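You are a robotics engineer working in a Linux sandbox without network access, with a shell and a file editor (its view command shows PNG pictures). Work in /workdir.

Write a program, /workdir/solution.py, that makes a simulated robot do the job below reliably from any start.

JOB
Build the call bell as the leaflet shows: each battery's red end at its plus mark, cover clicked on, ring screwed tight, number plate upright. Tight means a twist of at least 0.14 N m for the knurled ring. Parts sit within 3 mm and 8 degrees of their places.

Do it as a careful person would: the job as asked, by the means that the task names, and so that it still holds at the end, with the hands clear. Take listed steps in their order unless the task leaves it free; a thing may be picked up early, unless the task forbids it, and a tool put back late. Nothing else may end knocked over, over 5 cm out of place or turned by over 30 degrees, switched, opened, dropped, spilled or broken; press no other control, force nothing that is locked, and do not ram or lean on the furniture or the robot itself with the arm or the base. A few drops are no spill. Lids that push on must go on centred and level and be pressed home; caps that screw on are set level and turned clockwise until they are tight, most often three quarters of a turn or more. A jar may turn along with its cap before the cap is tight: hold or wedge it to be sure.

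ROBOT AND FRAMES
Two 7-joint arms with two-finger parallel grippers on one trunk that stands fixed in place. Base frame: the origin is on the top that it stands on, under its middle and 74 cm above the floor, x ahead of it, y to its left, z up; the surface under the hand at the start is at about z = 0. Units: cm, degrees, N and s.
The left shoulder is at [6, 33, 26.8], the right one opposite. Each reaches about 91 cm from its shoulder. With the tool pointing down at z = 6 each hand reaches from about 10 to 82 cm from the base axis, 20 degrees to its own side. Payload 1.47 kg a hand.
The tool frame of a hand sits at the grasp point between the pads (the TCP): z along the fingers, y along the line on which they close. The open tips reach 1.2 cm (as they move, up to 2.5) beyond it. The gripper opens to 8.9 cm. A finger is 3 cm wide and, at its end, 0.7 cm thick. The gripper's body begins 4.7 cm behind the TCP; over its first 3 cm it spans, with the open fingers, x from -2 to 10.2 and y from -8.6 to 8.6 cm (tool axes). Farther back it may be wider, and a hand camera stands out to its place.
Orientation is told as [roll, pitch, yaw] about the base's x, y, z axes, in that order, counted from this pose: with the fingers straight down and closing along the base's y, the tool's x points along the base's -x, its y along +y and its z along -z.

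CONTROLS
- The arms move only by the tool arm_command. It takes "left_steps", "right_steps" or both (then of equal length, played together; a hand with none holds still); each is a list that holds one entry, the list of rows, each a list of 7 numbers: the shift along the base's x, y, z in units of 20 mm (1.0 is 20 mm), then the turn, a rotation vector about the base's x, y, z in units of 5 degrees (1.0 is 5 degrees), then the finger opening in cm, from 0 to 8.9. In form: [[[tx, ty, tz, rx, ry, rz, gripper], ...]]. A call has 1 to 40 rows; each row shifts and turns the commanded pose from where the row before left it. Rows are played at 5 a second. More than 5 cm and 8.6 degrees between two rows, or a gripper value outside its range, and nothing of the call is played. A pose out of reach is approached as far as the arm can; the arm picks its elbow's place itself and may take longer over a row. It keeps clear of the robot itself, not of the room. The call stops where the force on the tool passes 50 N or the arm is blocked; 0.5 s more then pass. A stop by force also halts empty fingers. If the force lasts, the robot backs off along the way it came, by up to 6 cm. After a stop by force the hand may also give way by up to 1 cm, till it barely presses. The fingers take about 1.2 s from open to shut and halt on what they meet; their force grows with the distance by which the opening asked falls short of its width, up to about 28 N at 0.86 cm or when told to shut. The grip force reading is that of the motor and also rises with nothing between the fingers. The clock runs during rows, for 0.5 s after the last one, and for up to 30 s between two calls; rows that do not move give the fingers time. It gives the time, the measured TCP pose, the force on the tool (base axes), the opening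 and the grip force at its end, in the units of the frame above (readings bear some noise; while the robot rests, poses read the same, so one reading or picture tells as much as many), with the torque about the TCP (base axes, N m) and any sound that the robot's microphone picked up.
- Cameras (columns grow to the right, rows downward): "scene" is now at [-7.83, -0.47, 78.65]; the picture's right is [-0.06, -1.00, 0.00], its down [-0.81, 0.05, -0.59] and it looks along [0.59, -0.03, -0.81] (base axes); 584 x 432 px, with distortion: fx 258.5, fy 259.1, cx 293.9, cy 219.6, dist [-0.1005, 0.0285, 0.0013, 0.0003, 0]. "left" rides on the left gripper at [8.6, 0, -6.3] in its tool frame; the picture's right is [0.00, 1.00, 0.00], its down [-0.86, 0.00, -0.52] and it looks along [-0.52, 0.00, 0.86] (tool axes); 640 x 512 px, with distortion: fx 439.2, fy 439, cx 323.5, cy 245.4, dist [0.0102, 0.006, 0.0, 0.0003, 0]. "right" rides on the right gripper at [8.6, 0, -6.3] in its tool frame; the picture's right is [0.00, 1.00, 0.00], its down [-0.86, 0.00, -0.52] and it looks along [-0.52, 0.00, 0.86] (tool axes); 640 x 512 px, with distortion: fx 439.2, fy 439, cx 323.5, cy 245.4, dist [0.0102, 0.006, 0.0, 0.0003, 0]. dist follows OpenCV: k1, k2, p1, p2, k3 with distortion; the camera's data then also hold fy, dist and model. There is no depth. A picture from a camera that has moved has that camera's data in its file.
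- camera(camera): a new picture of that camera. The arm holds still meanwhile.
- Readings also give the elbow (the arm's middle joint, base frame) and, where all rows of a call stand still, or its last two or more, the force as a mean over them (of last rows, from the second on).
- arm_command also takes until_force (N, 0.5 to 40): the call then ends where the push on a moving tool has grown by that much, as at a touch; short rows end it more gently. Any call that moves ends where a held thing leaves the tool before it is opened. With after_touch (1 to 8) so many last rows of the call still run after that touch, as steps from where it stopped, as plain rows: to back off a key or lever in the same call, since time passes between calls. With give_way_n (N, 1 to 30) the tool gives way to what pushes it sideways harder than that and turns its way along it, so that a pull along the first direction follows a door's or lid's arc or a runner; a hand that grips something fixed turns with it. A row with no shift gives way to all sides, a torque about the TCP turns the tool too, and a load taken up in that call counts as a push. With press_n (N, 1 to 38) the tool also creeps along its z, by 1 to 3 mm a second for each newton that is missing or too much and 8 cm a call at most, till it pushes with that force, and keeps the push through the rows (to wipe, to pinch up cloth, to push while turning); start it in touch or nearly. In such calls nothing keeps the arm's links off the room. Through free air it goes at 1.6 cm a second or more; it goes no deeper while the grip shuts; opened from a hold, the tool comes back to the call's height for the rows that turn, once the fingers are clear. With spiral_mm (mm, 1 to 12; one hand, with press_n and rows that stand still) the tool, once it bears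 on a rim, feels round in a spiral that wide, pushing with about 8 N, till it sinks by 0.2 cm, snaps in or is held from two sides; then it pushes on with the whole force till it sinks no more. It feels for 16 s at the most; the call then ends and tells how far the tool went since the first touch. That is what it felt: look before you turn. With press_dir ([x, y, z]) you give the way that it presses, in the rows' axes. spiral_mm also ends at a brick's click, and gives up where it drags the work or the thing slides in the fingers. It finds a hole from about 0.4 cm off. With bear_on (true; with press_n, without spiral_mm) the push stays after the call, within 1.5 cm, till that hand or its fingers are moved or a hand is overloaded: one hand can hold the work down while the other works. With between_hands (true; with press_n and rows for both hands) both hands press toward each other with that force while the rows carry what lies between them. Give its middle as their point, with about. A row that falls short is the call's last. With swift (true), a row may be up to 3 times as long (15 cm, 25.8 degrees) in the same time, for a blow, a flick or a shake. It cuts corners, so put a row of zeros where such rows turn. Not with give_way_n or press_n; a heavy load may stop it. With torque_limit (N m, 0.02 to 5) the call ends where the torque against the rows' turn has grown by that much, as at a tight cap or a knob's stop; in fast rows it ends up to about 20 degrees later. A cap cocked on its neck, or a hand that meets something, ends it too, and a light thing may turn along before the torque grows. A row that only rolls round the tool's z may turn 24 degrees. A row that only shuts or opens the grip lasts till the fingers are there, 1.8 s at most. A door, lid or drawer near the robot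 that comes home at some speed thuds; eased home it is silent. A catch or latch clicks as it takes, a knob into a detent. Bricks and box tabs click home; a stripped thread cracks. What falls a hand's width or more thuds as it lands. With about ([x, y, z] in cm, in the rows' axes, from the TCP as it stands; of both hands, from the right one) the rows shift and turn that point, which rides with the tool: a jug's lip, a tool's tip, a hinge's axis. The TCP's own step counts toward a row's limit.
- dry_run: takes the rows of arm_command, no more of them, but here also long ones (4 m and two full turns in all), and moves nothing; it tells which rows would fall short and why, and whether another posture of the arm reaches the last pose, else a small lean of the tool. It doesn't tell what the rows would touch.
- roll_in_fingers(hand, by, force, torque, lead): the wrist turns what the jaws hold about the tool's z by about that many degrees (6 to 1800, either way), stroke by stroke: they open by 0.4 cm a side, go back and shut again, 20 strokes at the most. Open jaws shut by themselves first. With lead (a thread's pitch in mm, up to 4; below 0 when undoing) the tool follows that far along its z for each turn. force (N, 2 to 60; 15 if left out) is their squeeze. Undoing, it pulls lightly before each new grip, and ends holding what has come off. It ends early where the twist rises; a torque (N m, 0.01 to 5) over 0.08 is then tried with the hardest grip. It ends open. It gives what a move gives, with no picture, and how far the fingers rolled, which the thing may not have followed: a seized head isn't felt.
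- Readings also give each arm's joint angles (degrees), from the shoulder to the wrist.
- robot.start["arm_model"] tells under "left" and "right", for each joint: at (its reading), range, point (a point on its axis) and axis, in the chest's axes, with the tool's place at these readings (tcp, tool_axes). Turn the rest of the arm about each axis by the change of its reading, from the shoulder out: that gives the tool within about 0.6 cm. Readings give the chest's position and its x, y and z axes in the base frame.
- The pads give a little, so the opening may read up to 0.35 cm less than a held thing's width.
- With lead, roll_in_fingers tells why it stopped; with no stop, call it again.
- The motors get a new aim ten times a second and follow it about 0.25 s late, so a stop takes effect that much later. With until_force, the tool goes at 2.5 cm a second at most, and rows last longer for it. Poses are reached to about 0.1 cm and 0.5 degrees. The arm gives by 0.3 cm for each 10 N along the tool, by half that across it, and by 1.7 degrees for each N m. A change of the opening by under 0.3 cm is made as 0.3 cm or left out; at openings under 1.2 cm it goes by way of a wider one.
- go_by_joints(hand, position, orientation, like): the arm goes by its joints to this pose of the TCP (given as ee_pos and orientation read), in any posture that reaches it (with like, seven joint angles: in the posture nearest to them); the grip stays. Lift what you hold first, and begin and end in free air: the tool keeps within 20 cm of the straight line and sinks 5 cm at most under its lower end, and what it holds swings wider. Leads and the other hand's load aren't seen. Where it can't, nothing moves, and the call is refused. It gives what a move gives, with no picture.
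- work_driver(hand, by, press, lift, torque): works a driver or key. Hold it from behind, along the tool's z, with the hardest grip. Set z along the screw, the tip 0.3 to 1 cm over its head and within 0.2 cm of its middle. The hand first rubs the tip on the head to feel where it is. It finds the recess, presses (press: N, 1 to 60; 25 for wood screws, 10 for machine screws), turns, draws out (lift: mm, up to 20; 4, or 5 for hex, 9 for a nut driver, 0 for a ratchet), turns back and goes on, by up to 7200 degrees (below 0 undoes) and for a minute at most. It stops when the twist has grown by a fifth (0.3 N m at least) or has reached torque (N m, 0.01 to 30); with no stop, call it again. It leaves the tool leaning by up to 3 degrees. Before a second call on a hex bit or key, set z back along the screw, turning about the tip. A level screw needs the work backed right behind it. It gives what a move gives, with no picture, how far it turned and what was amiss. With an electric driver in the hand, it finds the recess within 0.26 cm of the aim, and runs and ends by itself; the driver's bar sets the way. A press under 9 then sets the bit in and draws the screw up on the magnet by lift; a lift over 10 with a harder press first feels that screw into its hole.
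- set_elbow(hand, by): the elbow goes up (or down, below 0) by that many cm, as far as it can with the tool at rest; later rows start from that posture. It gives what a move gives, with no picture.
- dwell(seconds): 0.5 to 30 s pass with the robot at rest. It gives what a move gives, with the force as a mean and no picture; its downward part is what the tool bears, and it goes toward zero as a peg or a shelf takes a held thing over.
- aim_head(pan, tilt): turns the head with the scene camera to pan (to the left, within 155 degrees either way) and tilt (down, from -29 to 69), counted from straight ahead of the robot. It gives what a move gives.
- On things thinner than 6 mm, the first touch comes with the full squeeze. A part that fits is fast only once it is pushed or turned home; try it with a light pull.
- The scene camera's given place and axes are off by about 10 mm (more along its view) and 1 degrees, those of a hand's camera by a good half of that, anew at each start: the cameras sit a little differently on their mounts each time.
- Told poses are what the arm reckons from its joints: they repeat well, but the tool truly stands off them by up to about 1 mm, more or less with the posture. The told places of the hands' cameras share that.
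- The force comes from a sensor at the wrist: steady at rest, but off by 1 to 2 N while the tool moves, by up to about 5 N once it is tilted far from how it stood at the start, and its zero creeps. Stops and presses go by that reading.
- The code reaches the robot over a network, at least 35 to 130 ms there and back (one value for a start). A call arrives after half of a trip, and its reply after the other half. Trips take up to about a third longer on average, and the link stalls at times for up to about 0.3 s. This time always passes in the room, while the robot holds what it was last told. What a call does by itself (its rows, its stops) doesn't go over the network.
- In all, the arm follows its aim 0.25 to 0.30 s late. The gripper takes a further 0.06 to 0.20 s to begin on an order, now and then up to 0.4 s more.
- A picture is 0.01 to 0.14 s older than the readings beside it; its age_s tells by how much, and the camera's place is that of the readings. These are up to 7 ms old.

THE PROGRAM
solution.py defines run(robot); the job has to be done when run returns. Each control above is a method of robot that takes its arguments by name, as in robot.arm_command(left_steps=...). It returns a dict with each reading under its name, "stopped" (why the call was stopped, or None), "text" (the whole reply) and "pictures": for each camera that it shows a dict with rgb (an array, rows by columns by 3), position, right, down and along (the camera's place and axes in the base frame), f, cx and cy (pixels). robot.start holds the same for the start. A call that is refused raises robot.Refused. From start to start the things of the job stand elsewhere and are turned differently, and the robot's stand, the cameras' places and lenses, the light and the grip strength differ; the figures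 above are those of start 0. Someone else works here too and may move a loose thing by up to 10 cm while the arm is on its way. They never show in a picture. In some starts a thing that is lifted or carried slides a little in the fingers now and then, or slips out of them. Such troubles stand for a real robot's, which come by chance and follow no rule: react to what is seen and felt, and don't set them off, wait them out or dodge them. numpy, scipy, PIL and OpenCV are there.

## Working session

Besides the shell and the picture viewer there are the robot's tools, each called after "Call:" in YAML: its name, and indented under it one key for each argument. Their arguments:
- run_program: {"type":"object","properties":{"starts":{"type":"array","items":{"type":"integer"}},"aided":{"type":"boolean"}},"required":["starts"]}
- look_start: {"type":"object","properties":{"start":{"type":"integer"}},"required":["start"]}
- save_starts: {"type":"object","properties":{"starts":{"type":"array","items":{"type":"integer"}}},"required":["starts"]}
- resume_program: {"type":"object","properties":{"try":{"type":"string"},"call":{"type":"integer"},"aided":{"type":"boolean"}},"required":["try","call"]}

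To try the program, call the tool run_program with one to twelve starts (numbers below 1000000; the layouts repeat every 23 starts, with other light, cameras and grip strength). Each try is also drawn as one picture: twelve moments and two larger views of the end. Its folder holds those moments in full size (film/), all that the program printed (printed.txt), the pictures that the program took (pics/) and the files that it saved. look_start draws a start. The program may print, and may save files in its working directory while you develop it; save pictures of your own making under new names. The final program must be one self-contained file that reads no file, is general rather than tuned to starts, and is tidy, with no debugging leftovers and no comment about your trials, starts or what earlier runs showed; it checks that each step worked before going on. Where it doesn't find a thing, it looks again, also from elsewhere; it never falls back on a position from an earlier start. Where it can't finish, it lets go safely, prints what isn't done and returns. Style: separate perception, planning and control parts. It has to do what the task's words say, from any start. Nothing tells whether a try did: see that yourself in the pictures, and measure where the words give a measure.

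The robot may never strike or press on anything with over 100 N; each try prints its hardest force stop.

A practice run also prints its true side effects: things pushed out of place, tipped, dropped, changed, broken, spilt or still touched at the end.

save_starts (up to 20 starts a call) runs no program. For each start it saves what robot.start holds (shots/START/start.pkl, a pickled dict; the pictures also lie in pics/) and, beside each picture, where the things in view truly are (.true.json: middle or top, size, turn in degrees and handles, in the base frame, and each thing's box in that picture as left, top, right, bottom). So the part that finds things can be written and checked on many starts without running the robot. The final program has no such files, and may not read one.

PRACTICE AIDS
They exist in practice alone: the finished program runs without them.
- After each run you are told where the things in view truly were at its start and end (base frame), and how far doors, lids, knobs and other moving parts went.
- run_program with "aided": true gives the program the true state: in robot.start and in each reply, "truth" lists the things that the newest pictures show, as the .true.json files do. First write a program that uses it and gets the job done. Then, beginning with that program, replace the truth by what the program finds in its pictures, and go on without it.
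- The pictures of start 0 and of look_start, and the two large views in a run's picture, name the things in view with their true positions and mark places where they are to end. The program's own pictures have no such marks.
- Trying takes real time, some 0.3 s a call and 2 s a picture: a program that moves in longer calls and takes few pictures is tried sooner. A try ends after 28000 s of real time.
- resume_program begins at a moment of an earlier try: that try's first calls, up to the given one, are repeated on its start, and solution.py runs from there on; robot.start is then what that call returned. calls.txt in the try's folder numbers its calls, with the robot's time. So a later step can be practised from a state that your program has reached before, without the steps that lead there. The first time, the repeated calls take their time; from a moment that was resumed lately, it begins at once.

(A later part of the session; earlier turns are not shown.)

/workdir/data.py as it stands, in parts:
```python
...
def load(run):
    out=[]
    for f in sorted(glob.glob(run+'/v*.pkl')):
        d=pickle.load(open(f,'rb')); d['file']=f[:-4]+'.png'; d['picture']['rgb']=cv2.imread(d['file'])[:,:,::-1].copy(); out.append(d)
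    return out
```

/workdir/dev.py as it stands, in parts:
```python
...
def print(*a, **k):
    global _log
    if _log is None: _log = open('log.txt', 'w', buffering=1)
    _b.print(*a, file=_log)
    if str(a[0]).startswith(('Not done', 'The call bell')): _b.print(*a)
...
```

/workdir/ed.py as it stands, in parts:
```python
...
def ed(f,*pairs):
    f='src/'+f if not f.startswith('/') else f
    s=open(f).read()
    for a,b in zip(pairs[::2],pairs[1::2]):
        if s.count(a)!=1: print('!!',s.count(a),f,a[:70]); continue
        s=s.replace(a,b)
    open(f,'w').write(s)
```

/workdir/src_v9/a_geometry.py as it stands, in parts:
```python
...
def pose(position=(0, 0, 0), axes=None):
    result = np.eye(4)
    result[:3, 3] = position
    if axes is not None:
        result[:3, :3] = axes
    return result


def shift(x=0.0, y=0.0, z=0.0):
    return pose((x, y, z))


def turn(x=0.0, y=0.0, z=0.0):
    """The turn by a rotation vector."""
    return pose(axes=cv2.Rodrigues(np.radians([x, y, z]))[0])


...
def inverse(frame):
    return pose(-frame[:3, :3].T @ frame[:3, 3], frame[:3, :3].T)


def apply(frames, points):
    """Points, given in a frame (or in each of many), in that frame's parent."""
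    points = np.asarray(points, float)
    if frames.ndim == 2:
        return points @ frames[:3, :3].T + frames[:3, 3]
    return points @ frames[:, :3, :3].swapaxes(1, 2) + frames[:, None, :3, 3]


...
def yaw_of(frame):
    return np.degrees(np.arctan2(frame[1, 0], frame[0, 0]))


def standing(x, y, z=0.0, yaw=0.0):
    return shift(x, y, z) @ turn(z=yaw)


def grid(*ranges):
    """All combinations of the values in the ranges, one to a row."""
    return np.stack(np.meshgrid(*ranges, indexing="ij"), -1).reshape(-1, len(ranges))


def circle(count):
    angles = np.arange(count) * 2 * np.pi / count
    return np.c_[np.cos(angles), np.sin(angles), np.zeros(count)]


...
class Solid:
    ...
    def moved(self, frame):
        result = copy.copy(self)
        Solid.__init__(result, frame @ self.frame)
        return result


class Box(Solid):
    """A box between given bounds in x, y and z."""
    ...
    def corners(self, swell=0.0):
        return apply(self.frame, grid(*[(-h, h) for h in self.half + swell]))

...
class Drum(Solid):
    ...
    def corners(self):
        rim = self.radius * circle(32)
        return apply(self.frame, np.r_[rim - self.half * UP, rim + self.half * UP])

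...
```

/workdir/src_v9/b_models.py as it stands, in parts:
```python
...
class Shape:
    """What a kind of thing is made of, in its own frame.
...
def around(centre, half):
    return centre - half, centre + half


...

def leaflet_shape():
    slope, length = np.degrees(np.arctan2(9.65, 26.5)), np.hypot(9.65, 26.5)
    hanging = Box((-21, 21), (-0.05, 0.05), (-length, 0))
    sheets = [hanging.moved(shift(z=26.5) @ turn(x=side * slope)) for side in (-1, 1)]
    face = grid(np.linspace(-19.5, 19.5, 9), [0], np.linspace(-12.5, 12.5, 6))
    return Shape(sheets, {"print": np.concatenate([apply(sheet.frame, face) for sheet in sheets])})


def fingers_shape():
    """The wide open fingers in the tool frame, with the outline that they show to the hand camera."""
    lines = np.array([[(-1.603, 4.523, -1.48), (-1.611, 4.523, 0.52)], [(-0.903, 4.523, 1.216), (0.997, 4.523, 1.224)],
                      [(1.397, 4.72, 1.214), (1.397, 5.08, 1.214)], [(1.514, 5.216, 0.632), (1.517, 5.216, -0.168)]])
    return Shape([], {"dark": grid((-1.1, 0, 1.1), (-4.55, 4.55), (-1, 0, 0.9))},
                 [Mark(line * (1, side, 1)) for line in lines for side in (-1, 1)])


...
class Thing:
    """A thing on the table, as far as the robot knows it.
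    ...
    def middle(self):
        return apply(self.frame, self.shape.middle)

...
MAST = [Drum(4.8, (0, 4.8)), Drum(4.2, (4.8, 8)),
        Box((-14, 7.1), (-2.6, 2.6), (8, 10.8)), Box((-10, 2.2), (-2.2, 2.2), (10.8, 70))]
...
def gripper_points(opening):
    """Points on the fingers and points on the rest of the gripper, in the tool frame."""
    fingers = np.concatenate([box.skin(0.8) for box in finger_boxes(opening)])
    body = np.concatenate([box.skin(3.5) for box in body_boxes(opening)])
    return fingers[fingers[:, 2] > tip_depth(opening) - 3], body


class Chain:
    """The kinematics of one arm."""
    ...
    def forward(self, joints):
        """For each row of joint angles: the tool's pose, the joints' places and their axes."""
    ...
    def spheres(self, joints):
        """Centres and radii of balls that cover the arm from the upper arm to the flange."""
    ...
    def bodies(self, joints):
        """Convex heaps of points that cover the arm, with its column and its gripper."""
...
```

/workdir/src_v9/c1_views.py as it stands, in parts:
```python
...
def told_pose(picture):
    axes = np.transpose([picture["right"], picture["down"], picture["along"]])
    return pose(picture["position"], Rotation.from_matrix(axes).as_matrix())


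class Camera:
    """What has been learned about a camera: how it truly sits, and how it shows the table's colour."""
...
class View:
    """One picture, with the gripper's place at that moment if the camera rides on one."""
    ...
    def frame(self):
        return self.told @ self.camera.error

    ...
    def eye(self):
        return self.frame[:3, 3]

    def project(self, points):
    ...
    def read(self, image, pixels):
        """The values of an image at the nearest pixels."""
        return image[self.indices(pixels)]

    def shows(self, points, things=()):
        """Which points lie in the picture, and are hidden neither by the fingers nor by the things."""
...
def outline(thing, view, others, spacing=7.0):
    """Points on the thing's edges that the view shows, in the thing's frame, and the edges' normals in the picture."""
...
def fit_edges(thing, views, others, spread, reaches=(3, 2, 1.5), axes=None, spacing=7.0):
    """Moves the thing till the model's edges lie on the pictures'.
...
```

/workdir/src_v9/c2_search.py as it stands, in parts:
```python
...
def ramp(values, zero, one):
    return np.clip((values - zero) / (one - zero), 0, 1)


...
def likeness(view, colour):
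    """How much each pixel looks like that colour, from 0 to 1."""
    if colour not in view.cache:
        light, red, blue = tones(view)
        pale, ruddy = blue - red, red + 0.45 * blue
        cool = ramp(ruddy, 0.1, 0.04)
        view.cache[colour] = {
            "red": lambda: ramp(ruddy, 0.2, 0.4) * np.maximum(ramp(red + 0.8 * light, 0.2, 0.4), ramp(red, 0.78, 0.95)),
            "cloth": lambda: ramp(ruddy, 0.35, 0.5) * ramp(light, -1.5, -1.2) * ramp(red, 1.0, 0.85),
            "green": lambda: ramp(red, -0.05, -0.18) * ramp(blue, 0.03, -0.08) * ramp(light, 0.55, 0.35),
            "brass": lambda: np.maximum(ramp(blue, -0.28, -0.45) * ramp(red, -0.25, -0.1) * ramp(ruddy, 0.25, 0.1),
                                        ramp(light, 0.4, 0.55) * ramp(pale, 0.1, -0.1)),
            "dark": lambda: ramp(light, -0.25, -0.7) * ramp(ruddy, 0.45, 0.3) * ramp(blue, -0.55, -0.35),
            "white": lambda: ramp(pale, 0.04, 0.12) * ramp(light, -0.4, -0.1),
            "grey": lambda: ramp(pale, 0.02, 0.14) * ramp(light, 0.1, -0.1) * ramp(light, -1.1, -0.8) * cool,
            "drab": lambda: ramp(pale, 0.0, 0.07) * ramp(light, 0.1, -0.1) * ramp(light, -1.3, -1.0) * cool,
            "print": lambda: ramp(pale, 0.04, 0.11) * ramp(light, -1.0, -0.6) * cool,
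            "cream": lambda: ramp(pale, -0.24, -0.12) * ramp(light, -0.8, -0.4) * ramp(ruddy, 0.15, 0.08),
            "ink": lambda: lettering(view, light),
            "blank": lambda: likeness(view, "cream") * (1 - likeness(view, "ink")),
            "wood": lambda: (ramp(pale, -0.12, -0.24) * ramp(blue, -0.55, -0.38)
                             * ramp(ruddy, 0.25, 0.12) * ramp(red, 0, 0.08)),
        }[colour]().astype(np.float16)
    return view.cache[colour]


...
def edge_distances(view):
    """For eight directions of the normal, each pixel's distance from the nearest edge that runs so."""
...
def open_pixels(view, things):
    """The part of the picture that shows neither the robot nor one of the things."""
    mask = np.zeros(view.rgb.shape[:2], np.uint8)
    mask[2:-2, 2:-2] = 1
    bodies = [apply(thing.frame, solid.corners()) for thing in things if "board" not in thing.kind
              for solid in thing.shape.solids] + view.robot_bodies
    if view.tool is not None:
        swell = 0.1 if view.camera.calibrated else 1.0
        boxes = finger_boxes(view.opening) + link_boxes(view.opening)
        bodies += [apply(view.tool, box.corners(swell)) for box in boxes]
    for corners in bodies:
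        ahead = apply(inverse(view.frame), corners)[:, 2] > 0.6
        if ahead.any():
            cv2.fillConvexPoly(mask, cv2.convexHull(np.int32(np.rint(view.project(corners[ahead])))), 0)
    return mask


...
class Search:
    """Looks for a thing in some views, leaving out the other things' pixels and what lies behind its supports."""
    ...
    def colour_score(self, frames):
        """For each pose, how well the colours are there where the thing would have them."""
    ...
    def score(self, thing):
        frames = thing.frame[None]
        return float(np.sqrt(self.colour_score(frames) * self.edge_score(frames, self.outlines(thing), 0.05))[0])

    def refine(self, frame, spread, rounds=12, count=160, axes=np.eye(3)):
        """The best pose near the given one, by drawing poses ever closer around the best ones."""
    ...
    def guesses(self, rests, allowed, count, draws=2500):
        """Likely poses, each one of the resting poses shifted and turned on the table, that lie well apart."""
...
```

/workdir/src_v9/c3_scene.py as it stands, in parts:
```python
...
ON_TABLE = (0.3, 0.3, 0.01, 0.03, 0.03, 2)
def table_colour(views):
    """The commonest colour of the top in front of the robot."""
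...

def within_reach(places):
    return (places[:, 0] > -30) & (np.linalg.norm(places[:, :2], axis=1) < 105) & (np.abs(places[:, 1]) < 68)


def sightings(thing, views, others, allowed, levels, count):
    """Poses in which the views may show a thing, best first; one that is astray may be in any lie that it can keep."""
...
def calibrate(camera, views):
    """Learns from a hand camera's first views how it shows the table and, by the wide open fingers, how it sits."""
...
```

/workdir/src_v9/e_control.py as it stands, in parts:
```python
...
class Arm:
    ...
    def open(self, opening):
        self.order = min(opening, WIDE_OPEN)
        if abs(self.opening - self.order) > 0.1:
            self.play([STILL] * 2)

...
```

```bash
cd /workdir && cat lab.py | head -30; cat e23.py | head -30; sed -n 10,34p src/c1_views.py; sed -n 43,52p src/c1_views.py
```

```text
import sys,time
from data import *
from mont import mont
_src=''.join(open(f).read() for f in sorted(glob.glob('src/*.py')))
exec(compile(_src,'ALL','exec')); open('ALL','w').write(_src)
np.set_printoptions(precision=2,suppress=True,linewidth=200)
exec(open('collect.py').read().split('def run')[0])
def tool_of(l,h): return pose(l[h+'_ee_pos'],Rotation.from_euler('xyz',l[h+'_orientation'],degrees=True).as_matrix())@turn(y=180)
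def session(run):
    D=load(run); cams={}; V=[]; T=[]; st=pickle.load(open(run+'/start.pkl','rb')); ch={h:Chain(st,h) for h in('left','right')}
    for d in D:
        c=d['camera']; l=d['last']
        cams.setdefault(c,Camera(None if c=='scene' else inverse(tool_of(l,c))@told_pose(d['picture']))); v=View(cams[c],d['picture'],l.get(c+'_grip_width')); v.robot_bodies=[b for h in ch for b in ch[h].bodies(np.array(l[h+'_joint angles']))[:1 if h==c else None]]+[m.corners() for m in MAST]; v.tag=d['tag']; v.name=c; v.file=d['file']; v.last=l; V.append(v)
        for t in d['truth'] or []:
            if not any(u['name']==t['name'] and np.linalg.norm(np.subtract(u['centre'],t['centre']))<1 for u in T): T.append(t)
    return cams,V,T
def draw(view,things,others=(),box=None,zoom=2,gamma=.7,size=None):
    im=cv2.imread(view.file); 
    if box is None:
        c=view.project(things[0].middle); r=size or int(things[0].shape.reach*view.focal[0]/np.linalg.norm(things[0].middle-view.eye)*1.2); box=(int(c[0]-r),int(c[1]-r),2*r,2*r); zoom=zoom*190/(2*r)
    M=np.array([[zoom,0,(.5-box[0])*zoom-.5],[0,zoom,(.5-box[1])*zoom-.5]])
    im=cv2.warpAffine((255*(im/255.)**gamma).astype(np.uint8),M,(int(box[2]*zoom),int(box[3]*zoom)),flags=cv2.INTER_CUBIC)
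    for t in things:
        P,_=outline(t,view,[o for o in list(others)+list(things) if o is not t])
        for u in view.project(apply(t.frame,P))@M[:,:2].T+M[:,2]: cv2.circle(im,tuple(int(x*16) for x in u),16,(255,255,0),-1,cv2.LINE_AA,4)
    return im

import re
def replay(run):
    """session with the cameras calibrated as in the log"""
import sys,cv2,numpy as np
ims=[]
for a in sys.argv[1:]:
    run,ns=a.split(':')
    for n in map(int,ns.split(',')):
        im=cv2.imread('runs/%s/v%03d.png'%(run,n))[60:512,100:552]; im=cv2.resize((255*(im/255.)**.7).astype(np.uint8),(330,330),interpolation=cv2.INTER_AREA); cv2.putText(im,run[9:]+':%d'%n,(5,20),0,.6,(0,255,0),2); ims.append(im)
c=5 if len(ims)>8 else 4; ims+=[ims[0]*0]*(-len(ims)%c); cv2.imwrite('v/a.png',np.vstack([np.hstack(ims[i:i+c]) for i in range(0,len(ims),c)]))
class Camera:
    """What has been learned about a camera: how it truly sits, and how it shows the table's colour."""

    def __init__(self, mount=None):
        self.mount = mount
        self.error = np.eye(4)
        self.calibrated = False
        self.table = None
        self.first_views = []


class View:
    """One picture, with the gripper's place at that moment if the camera rides on one."""

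    def __init__(self, camera, picture, opening=None, robot_bodies=()):
        self.camera, self.opening, self.robot_bodies = camera, opening, list(robot_bodies)
        self.told = told_pose(picture)
        self.tool = None if camera.mount is None else self.told @ inverse(camera.mount)
        self.focal = np.array([picture["f"], picture.get("fy", picture["f"])], float)
        self.centre = np.array([picture["cx"], picture["cy"]], float)
        self.lens = np.array(picture.get("dist", np.zeros(5)), float)
        self.rgb = cv2.GaussianBlur(np.asarray(picture["rgb"], np.float32)[..., :3], (0, 0), 0.8)
        self.size = np.array(self.rgb.shape[1::-1])
        self.cache = {}

    def project(self, points):
        back = inverse(self.frame)
        x, y, z = back[:3, :3] @ np.reshape(points, (-1, 3)).T + back[:3, 3:]
        x, y = x / np.maximum(z, 0.5), y / np.maximum(z, 0.5)
        k1, k2, p1, p2, k3 = self.lens
        r = np.minimum(x * x + y * y, 2.5)
        gain = 1 + r * (k1 + r * (k2 + r * k3)) + 2 * np.clip(p1 * y + p2 * x, -0.01, 0.01)
        pixels = np.stack([(x * gain + p2 * r) * self.focal[0], (y * gain + p1 * r) * self.focal[1]], -1) + self.centre
        return pixels.reshape(*np.shape(points)[:-1], 2)
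```

```bash
cd /workdir && cat > lab2.py <<'EOF'
import glob,pickle,re,sys,time,os
_src=''.join(l for f in sorted(glob.glob('src/*.py')) for l in open(f) if not l.rstrip().endswith('# DEV'))
exec(compile(_src,'ALL','exec')); open('ALL','w').write(_src)
np.set_printoptions(precision=2,suppress=True,linewidth=200)
def tool_of(l,h): return pose(l[h+'_ee_pos'],Rotation.from_euler('xyz',l[h+'_orientation'],degrees=True).as_matrix())@turn(y=180)
class Run:
    def __init__(s,run):
        s.d='runs/'+run if not run.startswith('runs') else run; s.cams={}
        st=pickle.load(open(s.d+'/start.pkl','rb')); s.st=st; s.ch={h:Chain(st,h) for h in('left','right')}
    def view(s,n):
        d=pickle.load(open(s.d+'/v%03d.pkl'%n,'rb')); f=s.d+'/v%03d.png'%n; d['picture']['rgb']=cv2.imread(f)[:,:,::-1]
        c=d['camera']; l=d['last']; ch=s.ch
        s.cams.setdefault(c,Camera(None if c=='scene' else inverse(tool_of(l,c))@told_pose(d['picture'])))
        v=View(s.cams[c],d['picture'],l.get(c+'_grip_width'),[m.corners() for m in MAST]+[b for h in ch for b in ch[h].bodies(np.array(l[h+'_joint angles']))[:1 if h==c else None]])
        v.name=c; v.file=f; v.last=l; return v
    def first(s,cal=False):
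        o=s.view(1); o.camera.table=table_colour([o]); V=[s.view(n) for n in range(2,6)]
        if cal: calibrate(V[0].camera,V)
        else: V[0].camera.table=table_colour(V)
        return o,V
def draw(view,things,others=(),gamma=.7):
    im=(255*(cv2.imread(view.file)/255.)**gamma).astype(np.uint8)
    for t in things:
        P,_=outline(t,view,[o for o in others if o is not t])
        for u in view.project(apply(t.frame,P)) if len(P) else (): cv2.circle(im,tuple(int(x*16) for x in u),20,(255,255,0),-1,cv2.LINE_AA,4)
    return im
def mont(ims,c,size,out='m1.png'):
    ims=[cv2.resize(i,size,interpolation=cv2.INTER_AREA) for i in ims]; ims+=[ims[0]*0]*(-len(ims)%c)
    cv2.imwrite(out,np.vstack([np.hstack(ims[i:i+c]) for i in range(0,len(ims),c)]))
EOF
cat > e61.py <<'EOF'
exec(open('lab2.py').read())
for run in sys.argv[1:]:
    r=Run(run); o,V=r.first(True); t=time.time()
    F=sightings(Thing('leaflet'),V+[o],[],within_reach,[0.0],4)
    print(run,[(f.middle[:2].round().tolist(),round(yaw_of(f.frame)),round(f.score,2)) for f in F],'%.0fs'%(time.time()-t))
    if '258' in run:
        s=Search(Thing('leaflet'),V+[o],[]); T=s.refine(standing(52.3,-.2,0,-81),(.5,.5,0,0,0,1)); print('true',s.score(T),s.colour_score(T.frame[None]),s.colour_score(F[0].frame[None]))
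        print([(g[:2,3].round().tolist(),round(yaw_of(g)),s.colour_score(g[None])) for g in s.guesses([np.eye(4)],within_reach,8)])
        ims=[draw(o,[T,F[0]])]+[cv2.cvtColor(np.uint8(255*likeness(v,'print').astype(float)*(0.3+0.7*open_pixels(v,()))),cv2.COLOR_GRAY2BGR) for v in [o]+V]
        mont(ims,3,(400,310))
EOF
python e61.py 038_start258 038_start235 038_start212 038_start202
```

```text
038_start258 [([20.0, -46.0], 131, 0.49), ([52.0, -1.0], 98, 0.47), ([63.0, 13.0], -169, 0.29), ([41.0, 9.0], 10, 0.28)] 1s
true 0.4964806244895587 [0.56] [0.46]
[([55.0, -1.0], 100, array([0.6])), ([25.0, -50.0], -70, array([0.47])), ([44.0, -14.0], 64, array([0.43])), ([60.0, 16.0], -143, array([0.41])), ([39.0, 5.0], 10, array([0.38])), ([60.0, -17.0], -68, array([0.37])), ([15.0, -35.0], -53, array([0.32])), ([9.0, -53.0], 26, array([0.31]))]
038_start235 [([59.0, -9.0], -72, 0.43), ([52.0, -1.0], -83, 0.42), ([20.0, -45.0], -48, 0.38), ([63.0, 14.0], 16, 0.28)] 1s
038_start212 [([53.0, -1.0], -82, 0.5), ([55.0, -11.0], -85, 0.38), ([56.0, 1.0], -71, 0.36), ([19.0, -41.0], -66, 0.15)] 1s
038_start202 [([48.0, 2.0], 39, 0.53), ([49.0, 2.0], 39, 0.5), ([48.0, 1.0], -140, 0.47), ([24.0, -60.0], 85, 0.25)] 1s
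```

View /workdir/m1.png

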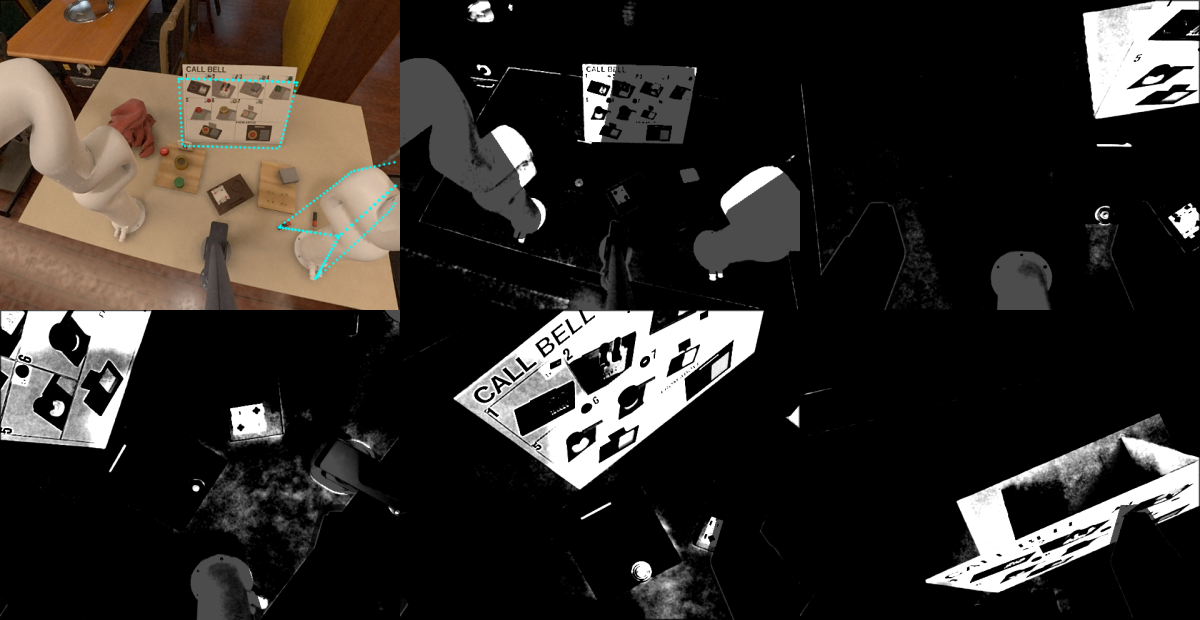

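```bash
cd /workdir && cat > e62.py <<'EOF'
exec(open('lab2.py').read())
ims=[]
for run,p,ns in (('038_start258',(52.3,-.2,0,-81),(0,3,4)),('037_start178',(44.2,-16.1,0,173),(0,2,4))):
    r=Run(run); o,V=r.first(True); T=Thing('leaflet',standing(*p))
    ims+=[draw(([o]+V)[n],[T]) for n in ns]
mont(ims,3,(480,384))
EOF
python e62.py; python - <<'EOF'
import json,glob
for t in json.load(open(sorted(glob.glob('/workdir/shots/5/pics/*scene*.true.json'))[0])):
    if 'leaflet' in str(t): print(str(t)[:400])
EOF
```

```text
(no output)
```

View /workdir/m1.png

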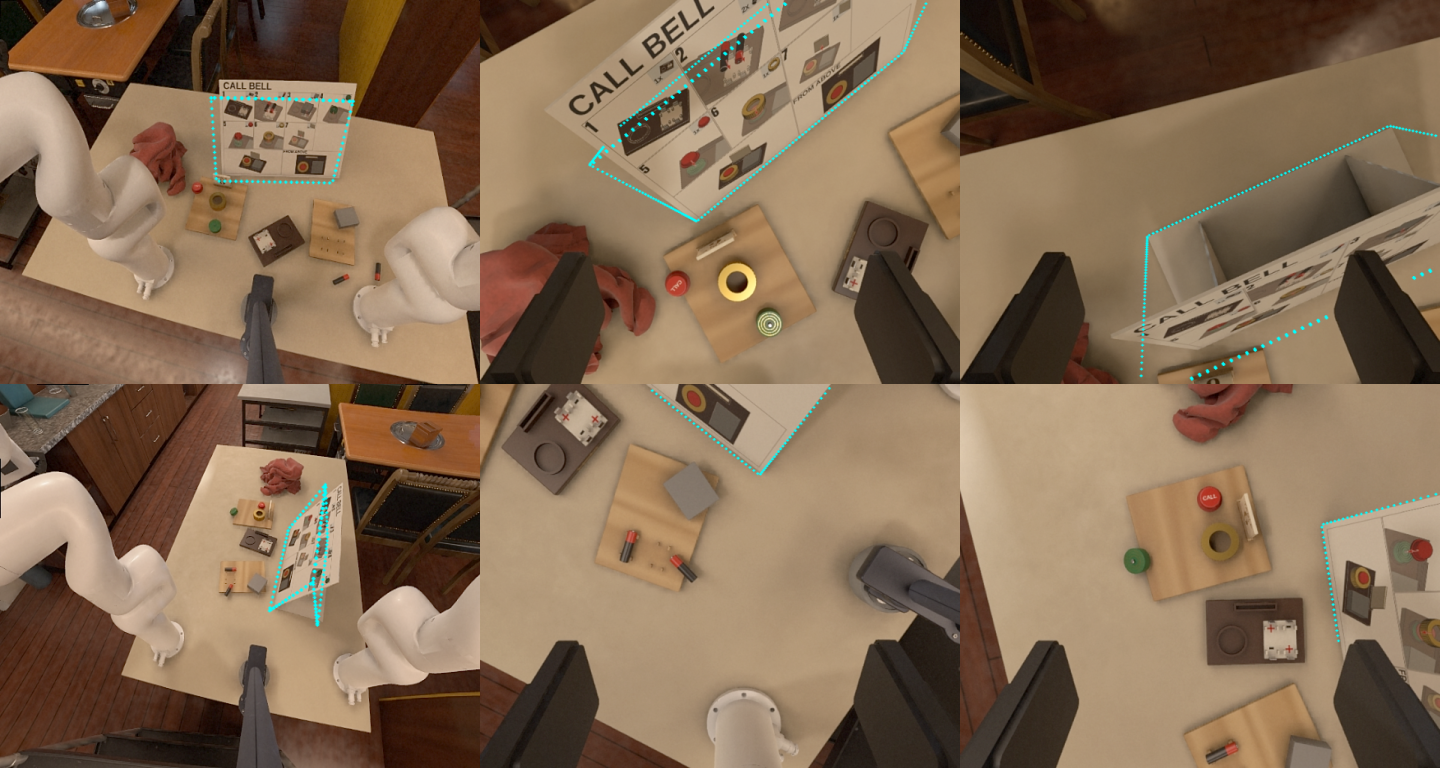

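```bash
cd /workdir && grep -n -A42 '^class Solid\|^class Box' src/a_geometry.py | cut -d- -f2- | head -90; cat > e63.py <<'EOF'
exec(open('lab2.py').read())
from scipy.optimize import minimize
D=[]
for run,p in (('038_start258',(52.3,-.2,0,-81)),('037_start178',(44.2,-16.1,0,173)),('038_start225',(48.3,1.7,0,-140)),('037_start185',(55,-16.9,0,-177))):
    r=Run(run); o,V=r.first(True); D.append((standing(*p),V+[o]))
def cost(q,tol):
    y0,y1,z1,w=q; c=np.array([(-w,y0,.2),(w,y0,.2),(w,y1,z1),(-w,y1,z1),(-w,y0,.2)]); P=np.concatenate([np.linspace(a,b,40) for a,b in zip(c,c[1:])]); s=0;n=0
    for f,V in D:
        for v in V:
            W=apply(f,P); W=W[v.shows(W)]
            if 'm' not in v.cache: v.cache['m']=edge_distances(v).min(0).astype(float)
            d=v.read(v.cache['m'],v.project(W)); s+=(1/(1+(d/tol)**2)).sum(); n+=len(d)
    return -s/n
G=[(cost((-9.65,y,z,21),3),y,z) for y in np.arange(2,11,.5) for z in np.arange(24,29,.5)]; print(sorted(G)[:5])
_,y,z=min(G); r=minimize(cost,(-9.65,y,z,21),args=(2,),method='Nelder-Mead'); print(r.x,r.fun)
EOF
python e63.py
```

```text
127:class Solid:
    """A simple body; its frame places it in the thing that it is part of."""

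    def __init__(self, frame):
        self.frame, self.back = frame, inverse(frame)

    def moved(self, frame):
        result = copy.copy(self)
        Solid.__init__(result, frame @ self.frame)
        return result


139:class Box(Solid):
    """A box between given bounds in x, y and z."""

    def __init__(self, xs, ys, zs):
        bounds = np.array([xs, ys, zs], float)
        super().__init__(pose(bounds.mean(1)))
        self.half = np.abs(bounds[:, 1] - bounds[:, 0]) / 2

    def corners(self, swell=0.0):
        return apply(self.frame, grid(*[(-h, h) for h in self.half + swell]))

    def skin(self, spacing):
        """Points that cover the surface."""
        points = grid(*[np.linspace(-h, h, int(np.ceil(2 * h / spacing)) + 1) for h in self.half])
        return apply(self.frame, points[(np.abs(points) > self.half - 1e-6).any(1)])

    def distance(self, points):
        gap = np.abs(apply(self.back, points)) - self.half
        return np.linalg.norm(np.maximum(gap, 0), axis=-1) + np.minimum(gap.max(-1), 0)

    def hides(self, eye, points, swell):
        """Which points the box, grown by swell, hides from the eye."""
        origin = apply(self.back, eye)
        enter, leave = slab_span(origin, apply(self.back, points) - origin, self.half + swell)
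        return (enter < leave) & (enter < 1) & (leave > 0)

    def edges(self, eye, spacing):
        """The edges that face the eye, as pairs of points and directions."""
        origin = apply(self.back, eye)
        lines = []
        for axis in range(3):
            i, j = (axis + 1) % 3, (axis + 2) % 3
            for a, b in grid((-1, 1), (-1, 1)):
                if a * origin[i] > self.half[i] or b * origin[j] > self.half[j]:
                    ends = np.zeros((2, 3))
                    ends[:, [axis, i, j]] = [(-1, a, b), (1, a, b)]
                    lines.append(along_line(*apply(self.frame, ends * self.half), spacing))
        return lines


class Drum(Solid):
    """A cylinder along z; it may have a bore, which shows at its top."""

[(np.float64(-0.7742585931228669), np.float64(5.0), np.float64(25.5)), (np.float64(-0.7704020140579529), np.float64(5.0), np.float64(26.0)), (np.float64(-0.7701136023176219), np.float64(4.5), np.float64(25.0)), (np.float64(-0.7699746906433316), np.float64(4.0), np.float64(24.0)), (np.float64(-0.7693538092923485), np.float64(4.5), np.float64(25.5))]
[-9.62  5.01 25.5  21.06] -0.6897047133713302
```

```bash
cd /workdir && cat > p1.py <<'EOF'
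from ed import ed
s=open('src/b_models.py').read()
i=s.index('def leaflet_shape');j=s.index('def fingers_shape')
s=s[:i]+'''def leaflet_shape():
    """A sheet that faces -y and leans back on its stand."""
    sheet = Box(around(0, 21), around(0, 0.05), (0, 30.4)).moved(shift(y=-9.65) @ turn(x=-30))
    props = Box(around(0, 21), around(0, 0.05), (0, 26.5)).moved(shift(y=9.65) @ turn(x=9))
    face = grid(np.linspace(-19.5, 19.5, 9), [0], np.linspace(-14, 14, 7))
    return Shape([sheet, Box(around(0, 21), around(0, 9.65), (0, 0.1))], {"print": apply(sheet.frame, face)},
                 studs=[props], mistakes=(0, -25, 25, 180))


'''+s[j:]
open('src/b_models.py','w').write(s)
ed('c2_search.py',
'''    bodies = [apply(thing.frame, solid.corners()) for thing in things if "board" not in thing.kind
              for solid in thing.shape.solids] + view.robot_bodies
''','''    bodies = [apply(thing.frame, thing.shape.corners) for thing in things if "board" not in thing.kind]
    bodies += view.robot_bodies
''',
'''            "ink": lambda''','''            "table": lambda: ramp(np.abs(light), 0.45, 0.3) * ramp(np.hypot(red, blue), 0.12, 0.08),
            "ink": lambda''')
ed('c3_scene.py',
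'''def within_reach(places):''','''def find_top(view, things):
    """Points on the table top: the bare part that the view shows in one piece, and where the things stand."""
    xs, ys = np.arange(-40.0, 130), np.arange(-110.0, 110)
    spots = grid(xs, ys, [0])
    bare = view.read(likeness(view, "table") * open_pixels(view, things), view.project(spots)) > 0.5
    bare = cv2.morphologyEx(np.uint8(bare).reshape(len(xs), len(ys)), cv2.MORPH_OPEN, np.ones((3, 3)))
    labels = cv2.connectedComponents(cv2.dilate(bare, np.ones((15, 15))))[1].ravel()
    largest = np.bincount(labels, bare.ravel()).argmax()
    return spots[(labels == largest) & (bare.ravel() > 0)]


def within_reach(places):''')
EOF
python p1.py; sed -i 's/\[m.corners() for m in MAST\]+\[b for/[m.corners() for m in MAST if c!="scene"]+[b for/' lab2.py; cat > e64.py <<'EOF'
exec(open('lab2.py').read())
from scipy.spatial import ConvexHull
ims=[]
for run in sorted(glob.glob('runs/03[5678]_*'))[int(sys.argv[1])::2]:
    if not os.path.exists(run+'/v005.pkl'): continue
    r=Run(run); o,V=r.first(True); t=time.time()
    F=sightings(Thing('leaflet'),V+[o],[],within_reach,[0.0],4); L=F[0]
    false=max([f.score for f in F if np.linalg.norm(f.middle-L.middle)>3 or abs((yaw_of(f.frame)-yaw_of(L.frame)+180)%360-180)>10]+[0])
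    before=L.frame; sh=fit_edges(L,V,[],ON_TABLE,(8,5,3,1.5))
    P=find_top(o,[L]); H=ConvexHull(P[:,:2]); over=lambda p:(p[...,:2]@H.equations[:,:2].T+H.equations[:,2]).max(-1)
    worst={}
    for l in open(run+'/log.txt'):
        m=re.search(r' go ([lr]) .* q (\[.*?\])',l)
        if m:
            ch=r.ch['left' if m[1]=='l' else 'right']; q=np.array(eval(m[2]),float)[None]
            hand=apply(ch.forward(q)[0],np.concatenate(gripper_points(8.9)))[0]; c,rad=ch.spheres(q)
            worst.setdefault(m[1],[]).append((over(hand).max(),(over(c[0])+rad).max()))
    W={k:np.array(v) for k,v in worst.items()}
    print(run[5:],int(run.split('start')[1])%23,L.frame[:2,3].round(1),round(yaw_of(L.frame)),'%.2f/%.2f'%(L.score,false),'d%.1f'%np.linalg.norm((before-L.frame)[:2,3]),'area',int(H.volume/100),{k:(int(v[0,0]),*v.max(0).astype(int).tolist()) for k,v in W.items()},flush=True)
    im=draw(o,[L]); pts=np.concatenate([np.linspace(a,b,9) for a,b in zip(P[H.vertices],np.roll(P[H.vertices],-1,0))]); cv2.polylines(im,[np.int32(o.project(pts))],True,(0,255,0),2); ims.append(im)
mont(ims,6,(250,185),'m%d.png'%(int(sys.argv[1])+1))
EOF
(python e64.py 0 > s1.txt 2>&1 & python e64.py 1 > s2.txt 2>&1; wait); sort -k2,2n s1.txt s2.txt | cut -c10-130 | tr -d "'"
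```

```text
161 0 [ 54.3 -17.8] 176 0.72/0.60 d0.1 area 111 {r: (36, 36, 32), l: (41, 41, 38)}
162 1 [ 55.8 -17.2] -177 0.66/0.59 d0.2 area 113 {r: (36, 36, 32), l: (38, 38, 34)}
185 1 [ 55.2 -17. ] -177 0.63/0.60 d0.1 area 113 {r: (8, 40, 37), l: (34, 34, 31)}
163 2 [52.4  7.4] -100 0.70/0.55 d0.1 area 113 {r: (26, 26, 22), l: (0, 0, 15)}
186 2 [52.3  7.3] -100 0.68/0.53 d0.1 area 128 {r: (22, 22, 19), l: (-4, -4, 6)}
209 2 [52.3  7.4] -100 0.70/0.59 d0.4 area 121 {r: (22, 22, 18), l: (0, 0, 15)}
232 2 [52.6  7.3] -100 0.70/0.56 d0.1 area 115 {r: (23, 24, 20), l: (0, 0, 15)}
164 3 [53.1 -6.6] -176 0.62/0.58 d0.2 area 113 {r: (10, 40, 36), l: (35, 35, 32)}
187 3 [53.  -6.6] -176 0.67/0.54 d0.4 area 114 {r: (15, 43, 39), l: (32, 32, 29)}
142 4 [ 39.9 -17.4] 175 0.66/0.60 d0.4 area 107 {r: (7, 39, 35), l: (4, 40, 37)}
165 4 [ 39.7 -18. ] 174 0.61/0.57 d0.2 area 116 {r: (36, 36, 33), l: (38, 38, 35)}
211 4 [ 39.5 -18. ] 174 0.63/0.55 d0.2 area 114 {r: (38, 38, 34), l: (38, 38, 34)}
234 4 [ 39.2 -17.7] 173 0.60/0.57 d0.6 area 109 {r: (7, 40, 36), l: (35, 35, 31)}
166 5 [52.3 -0.2] -81 0.67/0.56 d0.1 area 117 {r: (18, 19, 19), l: (-21, 5, 17)}
189 5 [52.2 -0.1] -81 0.63/0.52 d0.1 area 115 {r: (21, 21, 19), l: (4, 4, 17)}
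212 5 [52.4 -0.2] -81 0.74/0.58 d0.1 area 113 {r: (18, 18, 16), l: (-18, 10, 16)}
235 5 [52.1 -0.1] -82 0.62/0.55 d0.0 area 135 {r: (17, 17, 14), l: (-26, 3, 4)}
258 5 [52.2 -0.1] -81 0.62/0.53 d0.0 area 130 {r: (16, 16, 15), l: (8, 8, 4)}
167 6 [ 55.1 -15.4] -173 0.60/0.54 d0.3 area 112 {r: (41, 41, 37), l: (35, 36, 32)}
168 7 [ 47.6 -11.6] -175 0.70/0.57 d0.4 area 111 {r: (42, 42, 38), l: (35, 35, 31)}
146 8 [ 62.6 -22.8] -1 0.61/0.60 d0.1 area 120 {r: (38, 38, 35), l: (35, 36, 32)}
169 8 [ 51.3 -13.8] 179 0.72/0.67 d0.1 area 116 {r: (41, 41, 38), l: (34, 34, 31)}
170 9 [ 45.6 -11.1] -171 0.62/0.55 d0.2 area 125 {r: (9, 34, 30), l: (33, 33, 30)}
171 10 [ 35.2 -14.8] -173 0.68/0.58 d0.3 area 114 {r: (8, 40, 36), l: (35, 35, 31)}
149 11 [ 54.7 -16.1] -176 0.72/0.60 d0.4 area 108 {r: (12, 42, 39), l: (36, 36, 32)}
172 11 [ 55.4 -16.1] -176 0.69/0.62 d0.1 area 118 {r: (7, 41, 37), l: (35, 35, 31)}
173 12 [ 39.  -17.4] 168 0.61/0.56 d0.2 area 106 {r: (37, 37, 34), l: (40, 40, 35)}
151 13 [ 54.4 -16.8] 175 0.67/0.59 d0.3 area 107 {r: (39, 39, 36), l: (40, 40, 36)}
174 13 [ 54.4 -17. ] -5 0.65/0.61 d0.1 area 119 {r: (39, 39, 36), l: (35, 35, 31)}
175 14 [42.   4.8] -137 0.71/0.55 d0.1 area 100 {r: (28, 45, 40), l: (12, 12, 18)}
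198 14 [42.   4.7] -137 0.71/0.53 d0.1 area 102 {r: (28, 44, 40), l: (12, 12, 16)}
221 14 [42.3  4.3] -139 0.70/0.57 d0.1 area 110 {r: (25, 41, 38), l: (11, 11, 17)}
244 14 [42.   4.9] -137 0.70/0.52 d0.2 area 100 {r: (28, 41, 38), l: (11, 12, 18)}
176 15 [ 47.8 -17.3] 172 0.70/0.64 d0.1 area 118 {r: (7, 40, 37), l: (35, 35, 31)}
177 16 [ 46.1 -12.5] 180 0.61/0.59 d0.4 area 129 {r: (5, 32, 29), l: (32, 32, 29)}
178 17 [ 44.3 -16.6] 174 0.63/0.56 d0.4 area 118 {r: (39, 39, 35), l: (36, 36, 32)}
179 18 [48.4  1.6] -140 0.64/0.50 d0.1 area 107 {r: (21, 40, 37), l: (12, 12, 15)}
202 18 [48.2  1.8] -140 0.66/0.56 d0.1 area 108 {r: (19, 44, 36), l: (17, 17, 26)}
225 18 [48.4  1.6] -140 0.73/0.54 d0.1 area 106 {r: (23, 40, 37), l: (15, 15, 20)}
157 19 [ 45.5 -13.8] -175 0.67/0.59 d0.2 area 120 {r: (42, 42, 38), l: (33, 33, 29)}
180 19 [ 45.5 -13.8] -175 0.64/0.61 d0.5 area 113 {r: (42, 42, 38), l: (34, 34, 31)}
158 20 [ 41.3 -12. ] -179 0.64/0.58 d0.4 area 119 {r: (10, 41, 37), l: (33, 33, 29)}
181 20 [ 41.4 -12.3] -179 0.65/0.61 d0.1 area 111 {r: (13, 43, 39), l: (33, 33, 29)}
160 22 [ 62.2 -11.8] -175 0.65/0.61 d0.3 area 116 {r: (43, 43, 39), l: (8, 33, 29)}
183 22 [ 61.3 -11.8] -175 0.73/0.61 d0.0 area 119 {r: (8, 42, 38), l: (32, 32, 29)}
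```

View /workdir/m1.png

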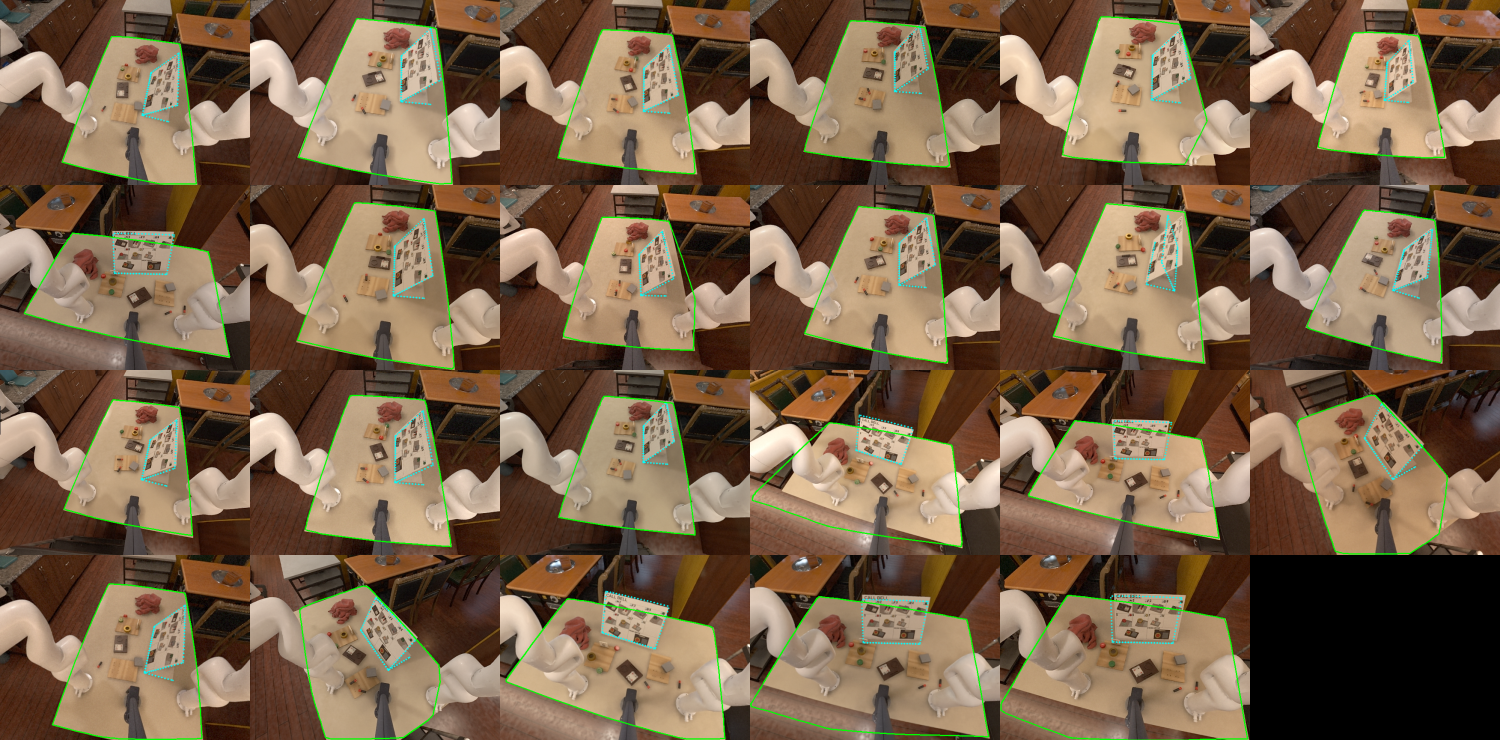

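```bash
cd /workdir && wc -l src/*.py && diff -r src src_v9 | head -150
```

```text
   243 src/a_geometry.py
   367 src/b_models.py
   157 src/c1_views.py
   196 src/c2_search.py
   290 src/c3_scene.py
   426 src/d_planning.py
   208 src/e_control.py
   246 src/f_scout.py
   275 src/g_job.py
  2408 total
diff -r src/b_models.py src_v9/b_models.py
94,99c94,98
<     """A sheet that faces -y and leans back on its stand."""
<     sheet = Box(around(0, 21), around(0, 0.05), (0, 30.4)).moved(shift(y=-9.65) @ turn(x=-30))
<     props = Box(around(0, 21), around(0, 0.05), (0, 26.5)).moved(shift(y=9.65) @ turn(x=9))
<     face = grid(np.linspace(-19.5, 19.5, 9), [0], np.linspace(-14, 14, 7))
<     return Shape([sheet, Box(around(0, 21), around(0, 9.65), (0, 0.1))], {"print": apply(sheet.frame, face)},
<                  studs=[props], mistakes=(0, -25, 25, 180))
---
>     slope, length = np.degrees(np.arctan2(9.65, 26.5)), np.hypot(9.65, 26.5)
>     hanging = Box((-21, 21), (-0.05, 0.05), (-length, 0))
>     sheets = [hanging.moved(shift(z=26.5) @ turn(x=side * slope)) for side in (-1, 1)]
>     face = grid(np.linspace(-19.5, 19.5, 9), [0], np.linspace(-12.5, 12.5, 6))
>     return Shape(sheets, {"print": np.concatenate([apply(sheet.frame, face) for sheet in sheets])})
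diff -r src/c2_search.py src_v9/c2_search.py
33d32
<             "table": lambda: ramp(np.abs(light), 0.45, 0.3) * ramp(np.hypot(red, blue), 0.12, 0.08),
74,75c73,74
<     bodies = [apply(thing.frame, thing.shape.corners) for thing in things if "board" not in thing.kind]
<     bodies += view.robot_bodies
---
>     bodies = [apply(thing.frame, solid.corners()) for thing in things if "board" not in thing.kind
>               for solid in thing.shape.solids] + view.robot_bodies
diff -r src/c3_scene.py src_v9/c3_scene.py
24,34d23
< def find_top(view, things):
<     """Points on the table top: the bare part that the view shows in one piece, and where the things stand."""
<     xs, ys = np.arange(-40.0, 130), np.arange(-110.0, 110)
<     spots = grid(xs, ys, [0])
<     bare = view.read(likeness(view, "table") * open_pixels(view, things), view.project(spots)) > 0.5
<     bare = cv2.morphologyEx(np.uint8(bare).reshape(len(xs), len(ys)), cv2.MORPH_OPEN, np.ones((3, 3)))
<     labels = cv2.connectedComponents(cv2.dilate(bare, np.ones((15, 15))))[1].ravel()
<     largest = np.bincount(labels, bare.ravel()).argmax()
<     return spots[(labels == largest) & (bare.ravel() > 0)]
< 
< 
```

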